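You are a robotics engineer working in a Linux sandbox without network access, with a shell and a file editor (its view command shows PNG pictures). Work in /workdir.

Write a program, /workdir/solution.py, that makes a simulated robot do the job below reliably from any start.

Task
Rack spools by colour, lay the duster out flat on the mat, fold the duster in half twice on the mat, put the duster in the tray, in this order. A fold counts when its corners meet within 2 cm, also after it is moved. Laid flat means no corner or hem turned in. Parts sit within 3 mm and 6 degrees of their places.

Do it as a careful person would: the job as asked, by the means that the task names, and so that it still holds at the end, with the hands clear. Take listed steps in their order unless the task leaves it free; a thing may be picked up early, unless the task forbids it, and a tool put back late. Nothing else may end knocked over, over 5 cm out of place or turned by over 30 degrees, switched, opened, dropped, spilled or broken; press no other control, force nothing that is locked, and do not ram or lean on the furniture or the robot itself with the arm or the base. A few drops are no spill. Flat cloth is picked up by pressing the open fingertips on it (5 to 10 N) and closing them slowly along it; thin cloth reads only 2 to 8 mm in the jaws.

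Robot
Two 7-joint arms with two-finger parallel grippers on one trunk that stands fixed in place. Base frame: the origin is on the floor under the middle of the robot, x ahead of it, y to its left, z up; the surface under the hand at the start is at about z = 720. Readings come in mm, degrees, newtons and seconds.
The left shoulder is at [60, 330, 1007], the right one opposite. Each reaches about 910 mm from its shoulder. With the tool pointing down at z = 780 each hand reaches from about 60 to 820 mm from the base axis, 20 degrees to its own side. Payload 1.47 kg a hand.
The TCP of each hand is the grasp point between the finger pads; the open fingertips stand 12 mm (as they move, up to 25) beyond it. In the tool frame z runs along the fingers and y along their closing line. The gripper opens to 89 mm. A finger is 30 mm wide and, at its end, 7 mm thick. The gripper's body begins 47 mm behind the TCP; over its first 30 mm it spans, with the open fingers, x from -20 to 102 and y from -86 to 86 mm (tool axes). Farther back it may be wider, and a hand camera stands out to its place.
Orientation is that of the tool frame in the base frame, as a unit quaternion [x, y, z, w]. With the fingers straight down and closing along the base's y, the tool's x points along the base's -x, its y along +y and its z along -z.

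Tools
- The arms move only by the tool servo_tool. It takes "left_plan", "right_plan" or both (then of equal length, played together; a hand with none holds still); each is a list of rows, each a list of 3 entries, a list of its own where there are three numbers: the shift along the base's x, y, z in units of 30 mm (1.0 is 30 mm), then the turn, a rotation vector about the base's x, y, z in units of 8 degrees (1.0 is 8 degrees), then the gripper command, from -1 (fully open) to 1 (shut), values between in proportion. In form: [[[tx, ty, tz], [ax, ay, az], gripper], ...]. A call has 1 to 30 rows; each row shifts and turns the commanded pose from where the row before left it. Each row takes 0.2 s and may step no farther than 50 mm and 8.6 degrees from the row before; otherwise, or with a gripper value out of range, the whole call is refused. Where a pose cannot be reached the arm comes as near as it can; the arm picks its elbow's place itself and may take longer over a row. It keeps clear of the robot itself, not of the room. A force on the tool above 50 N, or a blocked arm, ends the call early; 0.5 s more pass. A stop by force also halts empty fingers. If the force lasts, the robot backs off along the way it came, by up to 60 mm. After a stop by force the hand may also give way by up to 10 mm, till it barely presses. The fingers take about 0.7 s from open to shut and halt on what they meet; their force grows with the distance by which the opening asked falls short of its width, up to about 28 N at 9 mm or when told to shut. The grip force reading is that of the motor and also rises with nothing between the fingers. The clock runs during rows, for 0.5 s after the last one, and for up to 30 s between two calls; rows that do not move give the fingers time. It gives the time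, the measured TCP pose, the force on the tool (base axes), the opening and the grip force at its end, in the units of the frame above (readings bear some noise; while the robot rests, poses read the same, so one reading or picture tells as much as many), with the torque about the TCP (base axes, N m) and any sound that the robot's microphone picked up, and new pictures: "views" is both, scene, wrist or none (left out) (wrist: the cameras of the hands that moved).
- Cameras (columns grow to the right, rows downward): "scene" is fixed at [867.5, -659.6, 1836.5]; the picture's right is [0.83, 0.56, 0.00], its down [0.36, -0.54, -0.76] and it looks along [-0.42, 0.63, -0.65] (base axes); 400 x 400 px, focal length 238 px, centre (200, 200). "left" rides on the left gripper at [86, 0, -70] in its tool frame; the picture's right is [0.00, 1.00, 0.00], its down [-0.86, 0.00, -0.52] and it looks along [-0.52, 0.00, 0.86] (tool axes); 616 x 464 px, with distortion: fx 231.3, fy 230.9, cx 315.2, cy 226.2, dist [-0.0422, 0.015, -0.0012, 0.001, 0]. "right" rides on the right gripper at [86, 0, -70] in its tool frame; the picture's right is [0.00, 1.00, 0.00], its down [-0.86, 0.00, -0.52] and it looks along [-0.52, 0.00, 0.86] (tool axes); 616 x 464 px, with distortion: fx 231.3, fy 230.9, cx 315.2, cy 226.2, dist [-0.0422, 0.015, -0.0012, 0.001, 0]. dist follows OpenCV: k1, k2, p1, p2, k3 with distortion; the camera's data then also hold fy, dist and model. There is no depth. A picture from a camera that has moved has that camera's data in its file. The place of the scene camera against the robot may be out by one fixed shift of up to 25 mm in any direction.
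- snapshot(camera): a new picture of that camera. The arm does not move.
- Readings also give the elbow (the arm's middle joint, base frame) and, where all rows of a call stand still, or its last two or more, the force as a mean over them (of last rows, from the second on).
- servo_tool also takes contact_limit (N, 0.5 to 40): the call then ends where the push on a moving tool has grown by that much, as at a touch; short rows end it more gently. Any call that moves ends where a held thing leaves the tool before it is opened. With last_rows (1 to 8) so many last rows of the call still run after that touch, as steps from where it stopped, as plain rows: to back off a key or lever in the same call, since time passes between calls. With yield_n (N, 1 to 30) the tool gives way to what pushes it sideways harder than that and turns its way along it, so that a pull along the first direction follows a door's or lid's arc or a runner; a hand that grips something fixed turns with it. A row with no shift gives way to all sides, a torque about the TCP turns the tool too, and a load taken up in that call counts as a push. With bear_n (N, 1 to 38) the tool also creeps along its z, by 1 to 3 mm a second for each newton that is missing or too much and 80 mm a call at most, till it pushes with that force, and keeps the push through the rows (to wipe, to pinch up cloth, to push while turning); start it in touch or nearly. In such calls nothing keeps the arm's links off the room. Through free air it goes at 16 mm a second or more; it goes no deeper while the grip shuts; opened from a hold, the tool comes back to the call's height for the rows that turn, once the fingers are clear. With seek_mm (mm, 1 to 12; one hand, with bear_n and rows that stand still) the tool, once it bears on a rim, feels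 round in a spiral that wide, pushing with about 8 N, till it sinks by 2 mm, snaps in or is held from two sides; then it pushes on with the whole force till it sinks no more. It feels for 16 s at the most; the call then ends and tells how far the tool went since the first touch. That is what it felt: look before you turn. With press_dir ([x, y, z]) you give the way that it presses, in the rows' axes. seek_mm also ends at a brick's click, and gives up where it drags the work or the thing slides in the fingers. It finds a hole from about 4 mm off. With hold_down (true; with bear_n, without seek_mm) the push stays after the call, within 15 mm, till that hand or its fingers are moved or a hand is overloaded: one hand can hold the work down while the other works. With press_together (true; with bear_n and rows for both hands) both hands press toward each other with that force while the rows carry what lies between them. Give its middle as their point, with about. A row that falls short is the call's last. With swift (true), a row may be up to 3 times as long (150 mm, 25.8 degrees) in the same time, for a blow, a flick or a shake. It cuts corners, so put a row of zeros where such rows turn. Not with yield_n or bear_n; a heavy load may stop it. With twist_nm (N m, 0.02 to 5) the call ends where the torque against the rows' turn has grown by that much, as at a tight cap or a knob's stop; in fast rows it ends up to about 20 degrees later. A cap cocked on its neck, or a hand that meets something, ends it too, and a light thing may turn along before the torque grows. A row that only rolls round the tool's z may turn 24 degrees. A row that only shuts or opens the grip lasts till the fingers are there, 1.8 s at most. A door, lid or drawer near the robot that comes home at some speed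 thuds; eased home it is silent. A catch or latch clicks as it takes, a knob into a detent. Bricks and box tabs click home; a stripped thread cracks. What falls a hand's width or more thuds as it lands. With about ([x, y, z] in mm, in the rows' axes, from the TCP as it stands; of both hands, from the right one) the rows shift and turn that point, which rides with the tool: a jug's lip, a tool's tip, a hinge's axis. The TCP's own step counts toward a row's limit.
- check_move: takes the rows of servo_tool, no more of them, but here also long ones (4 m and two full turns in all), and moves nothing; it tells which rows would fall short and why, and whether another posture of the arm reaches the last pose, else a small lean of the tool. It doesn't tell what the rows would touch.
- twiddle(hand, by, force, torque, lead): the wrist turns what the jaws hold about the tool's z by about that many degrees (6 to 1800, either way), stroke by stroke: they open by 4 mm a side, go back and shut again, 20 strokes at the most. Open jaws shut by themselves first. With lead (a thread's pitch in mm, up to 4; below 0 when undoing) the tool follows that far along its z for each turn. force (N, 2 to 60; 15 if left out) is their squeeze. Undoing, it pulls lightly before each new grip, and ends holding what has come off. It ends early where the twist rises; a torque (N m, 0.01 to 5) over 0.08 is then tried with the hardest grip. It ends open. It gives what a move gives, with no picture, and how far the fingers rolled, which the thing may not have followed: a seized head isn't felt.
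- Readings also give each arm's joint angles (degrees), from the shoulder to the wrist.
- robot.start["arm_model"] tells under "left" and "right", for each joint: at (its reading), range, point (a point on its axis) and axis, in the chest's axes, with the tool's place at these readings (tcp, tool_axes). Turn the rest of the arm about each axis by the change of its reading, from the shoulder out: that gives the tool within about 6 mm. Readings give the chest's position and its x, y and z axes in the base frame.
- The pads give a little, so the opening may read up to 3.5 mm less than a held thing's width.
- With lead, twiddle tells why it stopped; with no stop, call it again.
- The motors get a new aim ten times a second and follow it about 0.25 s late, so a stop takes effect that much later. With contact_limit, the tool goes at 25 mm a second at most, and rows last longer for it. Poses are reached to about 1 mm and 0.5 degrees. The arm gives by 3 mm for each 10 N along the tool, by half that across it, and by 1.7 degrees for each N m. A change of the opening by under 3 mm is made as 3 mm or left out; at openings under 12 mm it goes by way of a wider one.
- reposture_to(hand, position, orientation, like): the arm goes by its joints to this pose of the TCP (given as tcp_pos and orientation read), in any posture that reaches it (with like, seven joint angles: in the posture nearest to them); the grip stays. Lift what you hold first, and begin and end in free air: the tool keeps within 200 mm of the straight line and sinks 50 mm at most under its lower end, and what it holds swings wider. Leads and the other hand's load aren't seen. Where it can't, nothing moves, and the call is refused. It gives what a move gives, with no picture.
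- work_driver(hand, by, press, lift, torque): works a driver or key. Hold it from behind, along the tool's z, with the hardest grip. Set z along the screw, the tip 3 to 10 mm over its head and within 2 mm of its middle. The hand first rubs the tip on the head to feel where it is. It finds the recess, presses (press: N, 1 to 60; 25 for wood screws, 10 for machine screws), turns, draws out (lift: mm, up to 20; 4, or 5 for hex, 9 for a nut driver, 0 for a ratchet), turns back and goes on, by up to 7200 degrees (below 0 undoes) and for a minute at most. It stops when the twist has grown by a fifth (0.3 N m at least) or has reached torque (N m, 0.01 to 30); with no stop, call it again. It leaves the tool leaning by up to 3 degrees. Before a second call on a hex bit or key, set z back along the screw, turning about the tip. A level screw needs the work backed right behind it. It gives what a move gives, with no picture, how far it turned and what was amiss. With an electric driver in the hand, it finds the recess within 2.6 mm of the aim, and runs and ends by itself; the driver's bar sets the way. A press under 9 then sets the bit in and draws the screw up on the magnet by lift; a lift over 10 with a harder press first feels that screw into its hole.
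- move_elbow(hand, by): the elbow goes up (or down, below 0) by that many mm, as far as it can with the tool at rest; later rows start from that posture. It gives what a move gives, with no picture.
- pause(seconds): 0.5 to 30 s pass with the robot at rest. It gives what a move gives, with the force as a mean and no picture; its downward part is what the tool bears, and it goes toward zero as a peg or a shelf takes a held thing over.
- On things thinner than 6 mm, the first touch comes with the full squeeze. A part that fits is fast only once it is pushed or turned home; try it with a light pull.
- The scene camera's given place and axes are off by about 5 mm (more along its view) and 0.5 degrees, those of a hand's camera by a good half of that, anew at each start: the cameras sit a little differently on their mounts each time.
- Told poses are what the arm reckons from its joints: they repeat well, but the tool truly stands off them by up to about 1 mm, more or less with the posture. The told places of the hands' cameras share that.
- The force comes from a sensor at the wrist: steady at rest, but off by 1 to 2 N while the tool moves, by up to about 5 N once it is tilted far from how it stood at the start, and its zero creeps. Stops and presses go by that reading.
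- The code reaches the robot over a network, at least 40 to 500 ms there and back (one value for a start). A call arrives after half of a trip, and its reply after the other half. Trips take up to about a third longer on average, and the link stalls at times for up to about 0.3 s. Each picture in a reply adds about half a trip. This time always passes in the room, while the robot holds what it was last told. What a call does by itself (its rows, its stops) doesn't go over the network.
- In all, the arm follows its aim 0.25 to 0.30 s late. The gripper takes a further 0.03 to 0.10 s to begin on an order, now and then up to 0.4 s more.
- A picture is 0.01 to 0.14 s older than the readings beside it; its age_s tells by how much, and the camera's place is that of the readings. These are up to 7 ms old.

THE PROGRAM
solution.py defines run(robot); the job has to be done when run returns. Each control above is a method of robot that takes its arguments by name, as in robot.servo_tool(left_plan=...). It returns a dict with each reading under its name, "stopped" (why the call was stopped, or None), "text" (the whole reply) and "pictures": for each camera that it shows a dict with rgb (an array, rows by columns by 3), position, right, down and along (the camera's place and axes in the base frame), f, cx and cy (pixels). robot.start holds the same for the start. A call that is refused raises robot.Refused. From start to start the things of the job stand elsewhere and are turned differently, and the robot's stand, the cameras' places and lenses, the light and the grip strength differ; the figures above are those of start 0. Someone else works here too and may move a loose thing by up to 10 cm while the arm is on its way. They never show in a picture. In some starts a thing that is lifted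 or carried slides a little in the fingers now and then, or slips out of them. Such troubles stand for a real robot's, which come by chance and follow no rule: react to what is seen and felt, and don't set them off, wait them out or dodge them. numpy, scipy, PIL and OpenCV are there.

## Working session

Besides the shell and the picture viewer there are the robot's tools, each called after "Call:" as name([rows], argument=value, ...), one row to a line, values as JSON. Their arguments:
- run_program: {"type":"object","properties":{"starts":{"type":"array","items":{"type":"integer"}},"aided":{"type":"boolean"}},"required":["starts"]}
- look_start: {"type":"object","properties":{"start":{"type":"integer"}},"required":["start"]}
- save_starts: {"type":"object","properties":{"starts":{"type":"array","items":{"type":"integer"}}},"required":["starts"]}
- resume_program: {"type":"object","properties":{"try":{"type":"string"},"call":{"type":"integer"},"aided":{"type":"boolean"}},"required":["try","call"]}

Start 0 reads:
t: 0.0
left_tcp_pos: [439.0, 146.6, 1015.7]
left_orientation: [0.0, 1.0, 0.0, 0.0]
left_ft_force: [0.0, 0.0, 0.0]
left_ft_torque: [0.0, 0.0, 0.0]
left_grip_width: 88.9
left_finger_force: 0.2
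left_joint angles: [40.0, -11.1, -13.0, 120.4, -2.7, 70.4, -151.9]
left_elbow: [62.9, 343.1, 1304.0]
right_tcp_pos: [431.7, -167.2, 1053.8]
right_orientation: [0.0, 1.0, 0.0, 0.001]
right_ft_force: [0.0, 0.0, 0.0]
right_ft_torque: [0.0, 0.0, 0.0]
right_grip_width: 88.9
right_finger_force: 0.0
right_joint angles: [84.8, -24.8, -50.2, 116.9, -19.2, 80.0, -139.3]
right_elbow: [92.0, -425.9, 1287.1]
chest position: [-0.1, -0.0, 1007.2]
chest axes: [[1.0, 0.0, 0.0], [0.0, 1.0, 0.0], [0.0, 0.0, 1.0]]
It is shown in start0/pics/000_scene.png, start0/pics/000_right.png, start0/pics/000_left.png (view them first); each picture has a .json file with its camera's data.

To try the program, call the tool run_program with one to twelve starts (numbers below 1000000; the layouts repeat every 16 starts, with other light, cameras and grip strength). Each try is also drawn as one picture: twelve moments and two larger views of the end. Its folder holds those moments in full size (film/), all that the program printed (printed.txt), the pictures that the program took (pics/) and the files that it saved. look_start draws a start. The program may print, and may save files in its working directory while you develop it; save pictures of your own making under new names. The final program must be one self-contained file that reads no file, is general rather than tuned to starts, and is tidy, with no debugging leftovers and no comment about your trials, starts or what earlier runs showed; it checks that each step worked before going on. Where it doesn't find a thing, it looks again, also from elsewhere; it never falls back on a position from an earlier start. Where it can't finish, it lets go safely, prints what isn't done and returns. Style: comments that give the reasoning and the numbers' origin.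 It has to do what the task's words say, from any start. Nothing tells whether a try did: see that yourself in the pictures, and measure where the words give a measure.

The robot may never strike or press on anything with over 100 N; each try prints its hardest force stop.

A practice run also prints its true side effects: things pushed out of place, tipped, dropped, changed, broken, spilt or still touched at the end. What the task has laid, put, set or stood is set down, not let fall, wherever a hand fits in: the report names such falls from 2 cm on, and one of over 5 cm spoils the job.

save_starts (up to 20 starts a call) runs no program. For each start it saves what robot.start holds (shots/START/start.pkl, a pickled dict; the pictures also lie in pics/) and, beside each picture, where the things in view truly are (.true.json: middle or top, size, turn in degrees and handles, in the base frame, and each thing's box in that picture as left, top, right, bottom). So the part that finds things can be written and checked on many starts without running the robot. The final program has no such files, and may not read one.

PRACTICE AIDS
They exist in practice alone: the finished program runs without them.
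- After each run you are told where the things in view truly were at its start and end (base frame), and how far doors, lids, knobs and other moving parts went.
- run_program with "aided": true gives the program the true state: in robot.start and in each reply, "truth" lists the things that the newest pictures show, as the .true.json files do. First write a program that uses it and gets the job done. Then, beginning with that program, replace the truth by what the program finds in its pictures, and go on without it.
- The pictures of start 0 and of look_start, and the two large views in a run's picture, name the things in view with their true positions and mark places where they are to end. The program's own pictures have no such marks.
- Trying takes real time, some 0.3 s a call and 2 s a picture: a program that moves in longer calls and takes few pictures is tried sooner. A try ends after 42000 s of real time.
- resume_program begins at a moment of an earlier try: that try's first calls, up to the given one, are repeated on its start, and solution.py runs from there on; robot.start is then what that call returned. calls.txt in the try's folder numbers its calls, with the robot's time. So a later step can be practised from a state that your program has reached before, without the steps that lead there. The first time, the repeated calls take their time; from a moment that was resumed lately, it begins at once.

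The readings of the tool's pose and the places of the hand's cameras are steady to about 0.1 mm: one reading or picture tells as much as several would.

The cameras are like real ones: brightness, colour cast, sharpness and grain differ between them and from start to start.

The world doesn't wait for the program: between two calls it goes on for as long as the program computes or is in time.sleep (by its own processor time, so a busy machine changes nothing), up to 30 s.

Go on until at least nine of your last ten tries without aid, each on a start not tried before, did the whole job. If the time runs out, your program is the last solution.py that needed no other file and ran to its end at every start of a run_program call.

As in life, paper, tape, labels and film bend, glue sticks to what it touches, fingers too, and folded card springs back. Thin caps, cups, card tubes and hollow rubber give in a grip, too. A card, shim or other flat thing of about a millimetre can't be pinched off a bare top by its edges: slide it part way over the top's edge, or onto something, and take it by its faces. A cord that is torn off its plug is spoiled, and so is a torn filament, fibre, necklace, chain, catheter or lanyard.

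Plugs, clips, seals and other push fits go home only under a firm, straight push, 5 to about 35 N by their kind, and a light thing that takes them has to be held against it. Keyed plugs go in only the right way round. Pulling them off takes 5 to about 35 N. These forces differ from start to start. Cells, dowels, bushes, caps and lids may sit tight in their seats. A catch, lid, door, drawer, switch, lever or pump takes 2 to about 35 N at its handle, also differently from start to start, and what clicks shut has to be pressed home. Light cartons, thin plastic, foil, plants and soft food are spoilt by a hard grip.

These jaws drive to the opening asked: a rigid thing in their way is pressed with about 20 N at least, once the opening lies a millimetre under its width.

```bash
cd /workdir; ls -laR . | head -50; cat start0/pics/*.json; nproc; python3 -c "import cv2,scipy,numpy;print(cv2.__version__,scipy.__version__,numpy.__version__)"; pip list 2>/dev/null | head -80
```

```text
.:
total 16
drwxr-xr-x  4 agent agent 4096 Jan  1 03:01 .
drwxr-xr-x 22 root  root  4096 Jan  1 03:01 ..
drwxr-xr-x  2 agent agent 4096 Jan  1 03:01 pics
drwxr-xr-x  3 agent agent 4096 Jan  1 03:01 start0

./pics:
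total 8
drwxr-xr-x 2 agent agent 4096 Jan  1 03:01 .
drwxr-xr-x 4 agent agent 4096 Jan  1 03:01 ..

./start0:
total 12
drwxr-xr-x 3 agent agent 4096 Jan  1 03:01 .
drwxr-xr-x 4 agent agent 4096 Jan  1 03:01 ..
drwxr-xr-x 2 agent agent 4096 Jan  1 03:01 pics

./start0/pics:
total 1000
drwxr-xr-x 2 agent agent   4096 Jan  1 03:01 .
drwxr-xr-x 3 agent agent   4096 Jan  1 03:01 ..
-rw-r--r-- 1 agent agent    270 Jan  1  1970 000_left.json
-rw-r--r-- 1 agent agent 387115 Jan  1  1970 000_left.png
-rw-r--r-- 1 agent agent    271 Jan  1  1970 000_right.json
-rw-r--r-- 1 agent agent 340287 Jan  1  1970 000_right.png
-rw-r--r-- 1 agent agent    195 Jan  1  1970 000_scene.json
-rw-r--r-- 1 agent agent 267099 Jan  1  1970 000_scene.png
{"position": [353.4, 146.4, 1086.3], "right": [-0.0011, 1.0, 0.0007], "down": [0.8557, 0.0006, 0.5175], "along": [0.5175, 0.0012, -0.8557], "f": 231.3, "cx": 315.2, "cy": 226.2, "fy": 230.9, "dist": [-0.0422, 0.015, -0.0012, 0.001, 0], "model": "radial", "age_s": 0.093}{"position": [346.1, -167.2, 1123.6], "right": [-0.0005, 1.0, 0.001], "down": [0.8548, -0.0001, 0.5191], "along": [0.5191, 0.0011, -0.8548], "f": 231.3, "cx": 315.2, "cy": 226.2, "fy": 230.9, "dist": [-0.0422, 0.015, -0.0012, 0.001, 0], "model": "radial", "age_s": 0.096}{"position": [867.5, -659.6, 1836.5], "right": [0.8318, 0.5551, 0.0], "down": [0.3623, -0.5428, -0.7577], "along": [-0.4206, 0.6302, -0.6526], "f": 238.3, "cx": 200.0, "cy": 200.0, "age_s": 0.08}2
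4.12.0 1.16.1 2.3.5
```

View /workdir/start0/pics/000_scene.png

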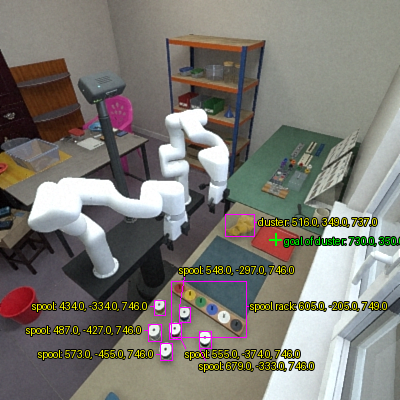

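View /workdir/start0/pics/000_right.png

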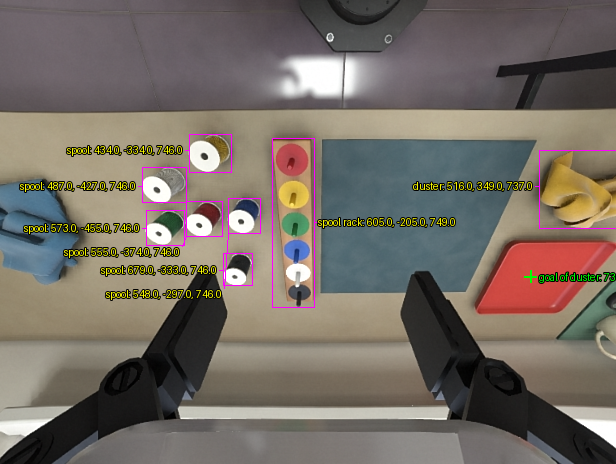

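View /workdir/start0/pics/000_left.png

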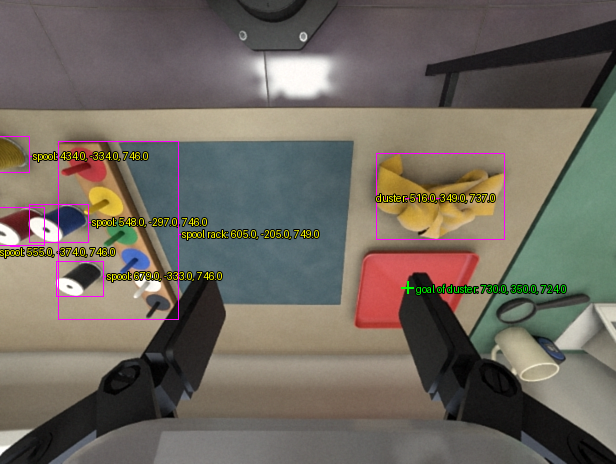

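Call:
save_starts(starts=[0,1,2,3,4,5,6,7,8,9,10,11,12,13,14,15])

```text
shots/0: start.pkl, pics/000_scene.true.json, pics/000_right.true.json, pics/000_left.true.json
shots/1: start.pkl, pics/000_scene.true.json, pics/000_right.true.json, pics/000_left.true.json
shots/2: start.pkl, pics/000_scene.true.json, pics/000_right.true.json, pics/000_left.true.json
shots/3: start.pkl, pics/000_scene.true.json, pics/000_right.true.json, pics/000_left.true.json
shots/4: start.pkl, pics/000_scene.true.json, pics/000_right.true.json, pics/000_left.true.json
shots/5: start.pkl, pics/000_scene.true.json, pics/000_right.true.json, pics/000_left.true.json
shots/6: start.pkl, pics/000_scene.true.json, pics/000_right.true.json, pics/000_left.true.json
shots/7: start.pkl, pics/000_scene.true.json, pics/000_right.true.json, pics/000_left.true.json
shots/8: start.pkl, pics/000_scene.true.json, pics/000_right.true.json, pics/000_left.true.json
shots/9: start.pkl, pics/000_scene.true.json, pics/000_right.true.json, pics/000_left.true.json
shots/10: start.pkl, pics/000_scene.true.json, pics/000_right.true.json, pics/000_left.true.json
shots/11: start.pkl, pics/000_scene.true.json, pics/000_right.true.json, pics/000_left.true.json
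shots/12: start.pkl, pics/000_scene.true.json, pics/000_right.true.json, pics/000_left.true.json
shots/13: start.pkl, pics/000_scene.true.json, pics/000_right.true.json, pics/000_left.true.json
shots/14: start.pkl, pics/000_scene.true.json, pics/000_right.true.json, pics/000_left.true.json
shots/15: start.pkl, pics/000_scene.true.json, pics/000_right.true.json, pics/000_left.true.json
```

```bash
cd /workdir; ls -R shots/0; cat shots/0/pics/000_right.true.json; python3 -c "
import pickle,pprint
d=pickle.load(open('shots/0/start.pkl','rb'))
for k,v in d.items():
    if k=='pictures':
        for c,p in v.items(): print(c,{a:(b if a!='rgb' else b.shape) for a,b in p.items()})
    else: print(k, repr(v))
"; python3 -m pip list 2>/dev/null; python3 --version; which gcc g++; free -g; python3 -c "import matplotlib" ; python3 -c "import mujoco"; python3 -c "import skimage"
```

```text
shots/0:
pics
start.pkl

shots/0/pics:
000_left.json
000_left.png
000_left.true.json
000_right.json
000_right.png
000_right.true.json
000_scene.json
000_scene.png
000_scene.true.json
{"time_s": 0.0, "things": [{"name": "spool", "centre": [555.0, -374.0, 746.0], "size": [45.0, 45.0, 52.0], "yaw": -101.0, "tilt": 0, "foot_top_z": [720.0, 772.0], "box": [186, 201, 222, 236]}, {"name": "spool", "centre": [434.0, -334.0, 746.0], "size": [45.0, 45.0, 52.0], "yaw": -98.0, "tilt": 0, "foot_top_z": [720.0, 772.0], "box": [189, 134, 231, 172]}, {"name": "spool", "centre": [573.0, -455.0, 746.0], "size": [45.0, 45.0, 52.0], "yaw": 7.0, "tilt": 0, "foot_top_z": [720.0, 772.0], "box": [146, 210, 184, 245]}, {"name": "spool", "centre": [548.0, -297.0, 746.0], "size": [45.0, 45.0, 52.0], "yaw": 128.0, "tilt": 0, "foot_top_z": [720.0, 772.0], "box": [228, 198, 260, 233]}, {"name": "spool", "centre": [487.0, -427.0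, 746.0], "size": [45.0, 45.0, 52.0], "yaw": 179.0, "tilt": 0, "foot_top_z": [720.0, 772.0], "box": [142, 167, 186, 202]}, {"name": "spool", "centre": [679.0, -333.0, 746.0], "size": [45.0, 45.0, 52.0], "yaw": 95.0, "tilt": 0, "foot_top_z": [720.0, 772.0], "box": [223, 253, 252, 285]}, {"name": "duster", "centre": [516.0, 349.0, 737.0], "corners": [[466.0, 445.0, 730.0], [454.0, 248.0, 721.0], [522.0, 251.0, 737.0], [547.0, 467.0, 721.0]], "top_z": 771.0, "own_corners": [[547.0, 467.0, 721.0], [516.0, 372.0, 720.0], [438.0, 277.0, 721.0], [550.0, 338.0, 721.0]], "lies_open": 0.26, "box": [539, 150, 641, 228]}, {"name": "mat", "top": [600.0, 25.0, 723.0], "size": [360.0, 360.0], "yaw": -90.0}, {"name": "duster tray", "top": [730.0, 350.0, 724.0], "size": [211.0, 211.0], "yaw": -90.0}, {"name": "spool rack", "centre": [605.0, -205.0, 749.0], "size": [64.0, 375.0, 58.0], "yaw": -90.0, "tilt": 0, "foot_top_z": [720.0, 778.0], "box": [272, 138, 314, 307]}]}stopped None
text 't: 0.0\nleft_tcp_pos: [439.0, 146.6, 1015.7]\nleft_orientation: [0.0, 1.0, 0.0, 0.0]\nleft_ft_force: [0.0, 0.0, 0.0]\nleft_ft_torque: [0.0, 0.0, 0.0]\nleft_grip_width: 88.9\nleft_finger_force: 0.2\nleft_joint angles: [40.0, -11.1, -13.0, 120.4, -2.7, 70.4, -151.9]\nleft_elbow: [62.9, 343.1, 1304.0]\nright_tcp_pos: [431.7, -167.2, 1053.8]\nright_orientation: [0.0, 1.0, 0.0, 0.001]\nright_ft_force: [0.0, 0.0, 0.0]\nright_ft_torque: [0.0, 0.0, 0.0]\nright_grip_width: 88.9\nright_finger_force: 0.0\nright_joint angles: [84.8, -24.8, -50.2, 116.9, -19.2, 80.0, -139.3]\nright_elbow: [92.0, -425.9, 1287.1]\nchest position: [-0.1, -0.0, 1007.2]\nchest axes: [[1.0, 0.0, 0.0], [0.0, 1.0, 0.0], [0.0, 0.0, 1.0]]'
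t 0.0
left_tcp_pos [439.0, 146.6, 1015.7]
left_orientation [0.0, 1.0, 0.0, 0.0]
left_ft_force [0.0, 0.0, 0.0]
left_ft_torque [0.0, 0.0, 0.0]
left_grip_width 88.9
left_finger_force 0.2
left_joint angles [40.0, -11.1, -13.0, 120.4, -2.7, 70.4, -151.9]
left_elbow [62.9, 343.1, 1304.0]
right_tcp_pos [431.7, -167.2, 1053.8]
right_orientation [0.0, 1.0, 0.0, 0.001]
right_ft_force [0.0, 0.0, 0.0]
right_ft_torque [0.0, 0.0, 0.0]
right_grip_width 88.9
right_finger_force 0.0
right_joint angles [84.8, -24.8, -50.2, 116.9, -19.2, 80.0, -139.3]
right_elbow [92.0, -425.9, 1287.1]
chest position [-0.1, -0.0, 1007.2]
chest axes [[1.0, 0.0, 0.0], [0.0, 1.0, 0.0], [0.0, 0.0, 1.0]]
scene {'position': array([ 867.5, -659.6, 1836.5]), 'right': array([0.8318, 0.5551, 0.    ]), 'down': array([ 0.3623, -0.5428, -0.7577]), 'along': array([-0.4206,  0.6302, -0.6526]), 'f': 238.3, 'cx': 200.0, 'cy': 200.0, 'age_s': 0.08, 'rgb': (400, 400, 3)}
right {'position': array([ 346.1, -167.2, 1123.6]), 'right': array([-5.e-04,  1.e+00,  1.e-03]), 'down': array([ 8.548e-01, -1.000e-04,  5.191e-01]), 'along': array([ 0.5191,  0.0011, -0.8548]), 'f': 231.3, 'cx': 315.2, 'cy': 226.2, 'fy': 230.9, 'dist': array([-0.0422,  0.015 , -0.0012,  0.001 ,  0.    ]), 'model': 'radial', 'age_s': 0.096, 'rgb': (464, 616, 3)}
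left {'position': array([ 353.4,  146.4, 1086.3]), 'right': array([-1.1e-03,  1.0e+00,  7.0e-04]), 'down': array([8.557e-01, 6.000e-04, 5.175e-01]), 'along': array([ 0.5175,  0.0012, -0.8557]), 'f': 231.3, 'cx': 315.2, 'cy': 226.2, 'fy': 230.9, 'dist': array([-0.0422,  0.015 , -0.0012,  0.001 ,  0.    ]), 'model': 'radial', 'age_s': 0.093, 'rgb': (464, 616, 3)}
arm_model {'left': {'at': [39.98, -11.15, -13.03, 120.45, -2.67, 70.45, -151.93], 'range': [[-175.0, 175.0], [-116.0, 118.0], [-175.0, 175.0], [-3.0, 181.0], [-175.0, 175.0], [-95.0, 178.0], [-175.0, 175.0]], 'point': [[60.0, 330.0, 0.0], [60.0, 330.0, 0.0], [16.6, 366.4, 287.5], [62.6, 343.2, 297.4], [372.0, 182.3, 255.6], [372.0, 182.3, 255.6], [439.0, 146.6, 158.6]], 'axis': [[0.0, 0.0, -1.0], [0.6425, 0.7663, 0.0], [0.1482, -0.1242, -0.9811], [0.4563, 0.8887, -0.0436], [-0.8315, 0.4434, 0.3348], [0.4706, 0.8823, 0.0003], [0.0, -0.0003, 1.0]], 'slides': [False, False, False, False, False, False, False], 'tcp': [439.0, 146.7, 8.8], 'tool_axes': [[-1.0, 0.0, 0.0], [0.0, 1.0, 0.0003], [0.0, 0.0003, -1.0]]}, 'right': {'at': [84.78, -24.81, -50.24, 116.92, -19.16, 80.0, -139.26], 'range': [[-175.0, 175.0], [-116.0, 118.0], [-175.0, 175.0], [-3.0, 181.0], [-175.0, 175.0], [-95.0, 178.0], [-175.0, 175.0]], 'point': [[60.0, -330.0, 0.0], [60.0, -330.0, 0.0], [48.8, -452.5, 265.9], [91.8, -425.8, 280.0], [373.7, -216.8, 293.4], [373.7, -216.8, 293.4], [431.5, -167.2, 196.5]], 'axis': [[0.0, 0.0, 1.0], [-0.9958, 0.0911, 0.0], [-0.0382, -0.4179, 0.9077], [-0.5734, 0.7531, 0.3226], [0.747, 0.6423, -0.1717], [-0.6521, 0.7582, -0.0008], [0.0021, 0.0007, -1.0]], 'slides': [False, False, False, False, False, False, False], 'tcp': [431.8, -167.1, 46.7], 'tool_axes': [[-1.0, 0.0007, -0.0021], [0.0007, 1.0, 0.0007], [0.0021, 0.0007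, -1.0]]}}
Python 3.13.15
               total        used        free      shared  buff/cache   available
Mem:               3           0           3           0           0           3
Swap:              0           0           0which: no gcc in (/usr/local/sbin:/usr/local/bin:/usr/sbin:/usr/bin:/sbin:/bin)
which: no g++ in (/usr/local/sbin:/usr/local/bin:/usr/sbin:/usr/bin:/sbin:/bin)
Traceback (most recent call last):
  File "<string>", line 1, in <module>
    import matplotlib
ModuleNotFoundError: No module named 'matplotlib'
Traceback (most recent call last):
  File "<string>", line 1, in <module>
    import skimage
ModuleNotFoundError: No module named 'skimage'
```

```bash
cd /workdir; mkdir -p dev/v; python3 -c "
import pickle,cv2,numpy as np
for g in range(4):
    rows=[]
    for s in range(g*4,g*4+4):
        d=pickle.load(open(f'shots/{s}/start.pkl','rb'))
        P=d['pictures']
        a=[P['right']['rgb'][:380],P['left']['rgb'][:380],cv2.resize(P['scene']['rgb'],(380,380))]
        im=np.hstack(a).copy()
        cv2.putText(im,str(s),(5,25),0,1,(255,255,0),2)
        rows.append(im)
    cv2.imwrite(f'dev/v/m{g}.png',np.vstack(rows)[:,:,::-1])
"
```

```text
(no output)
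```

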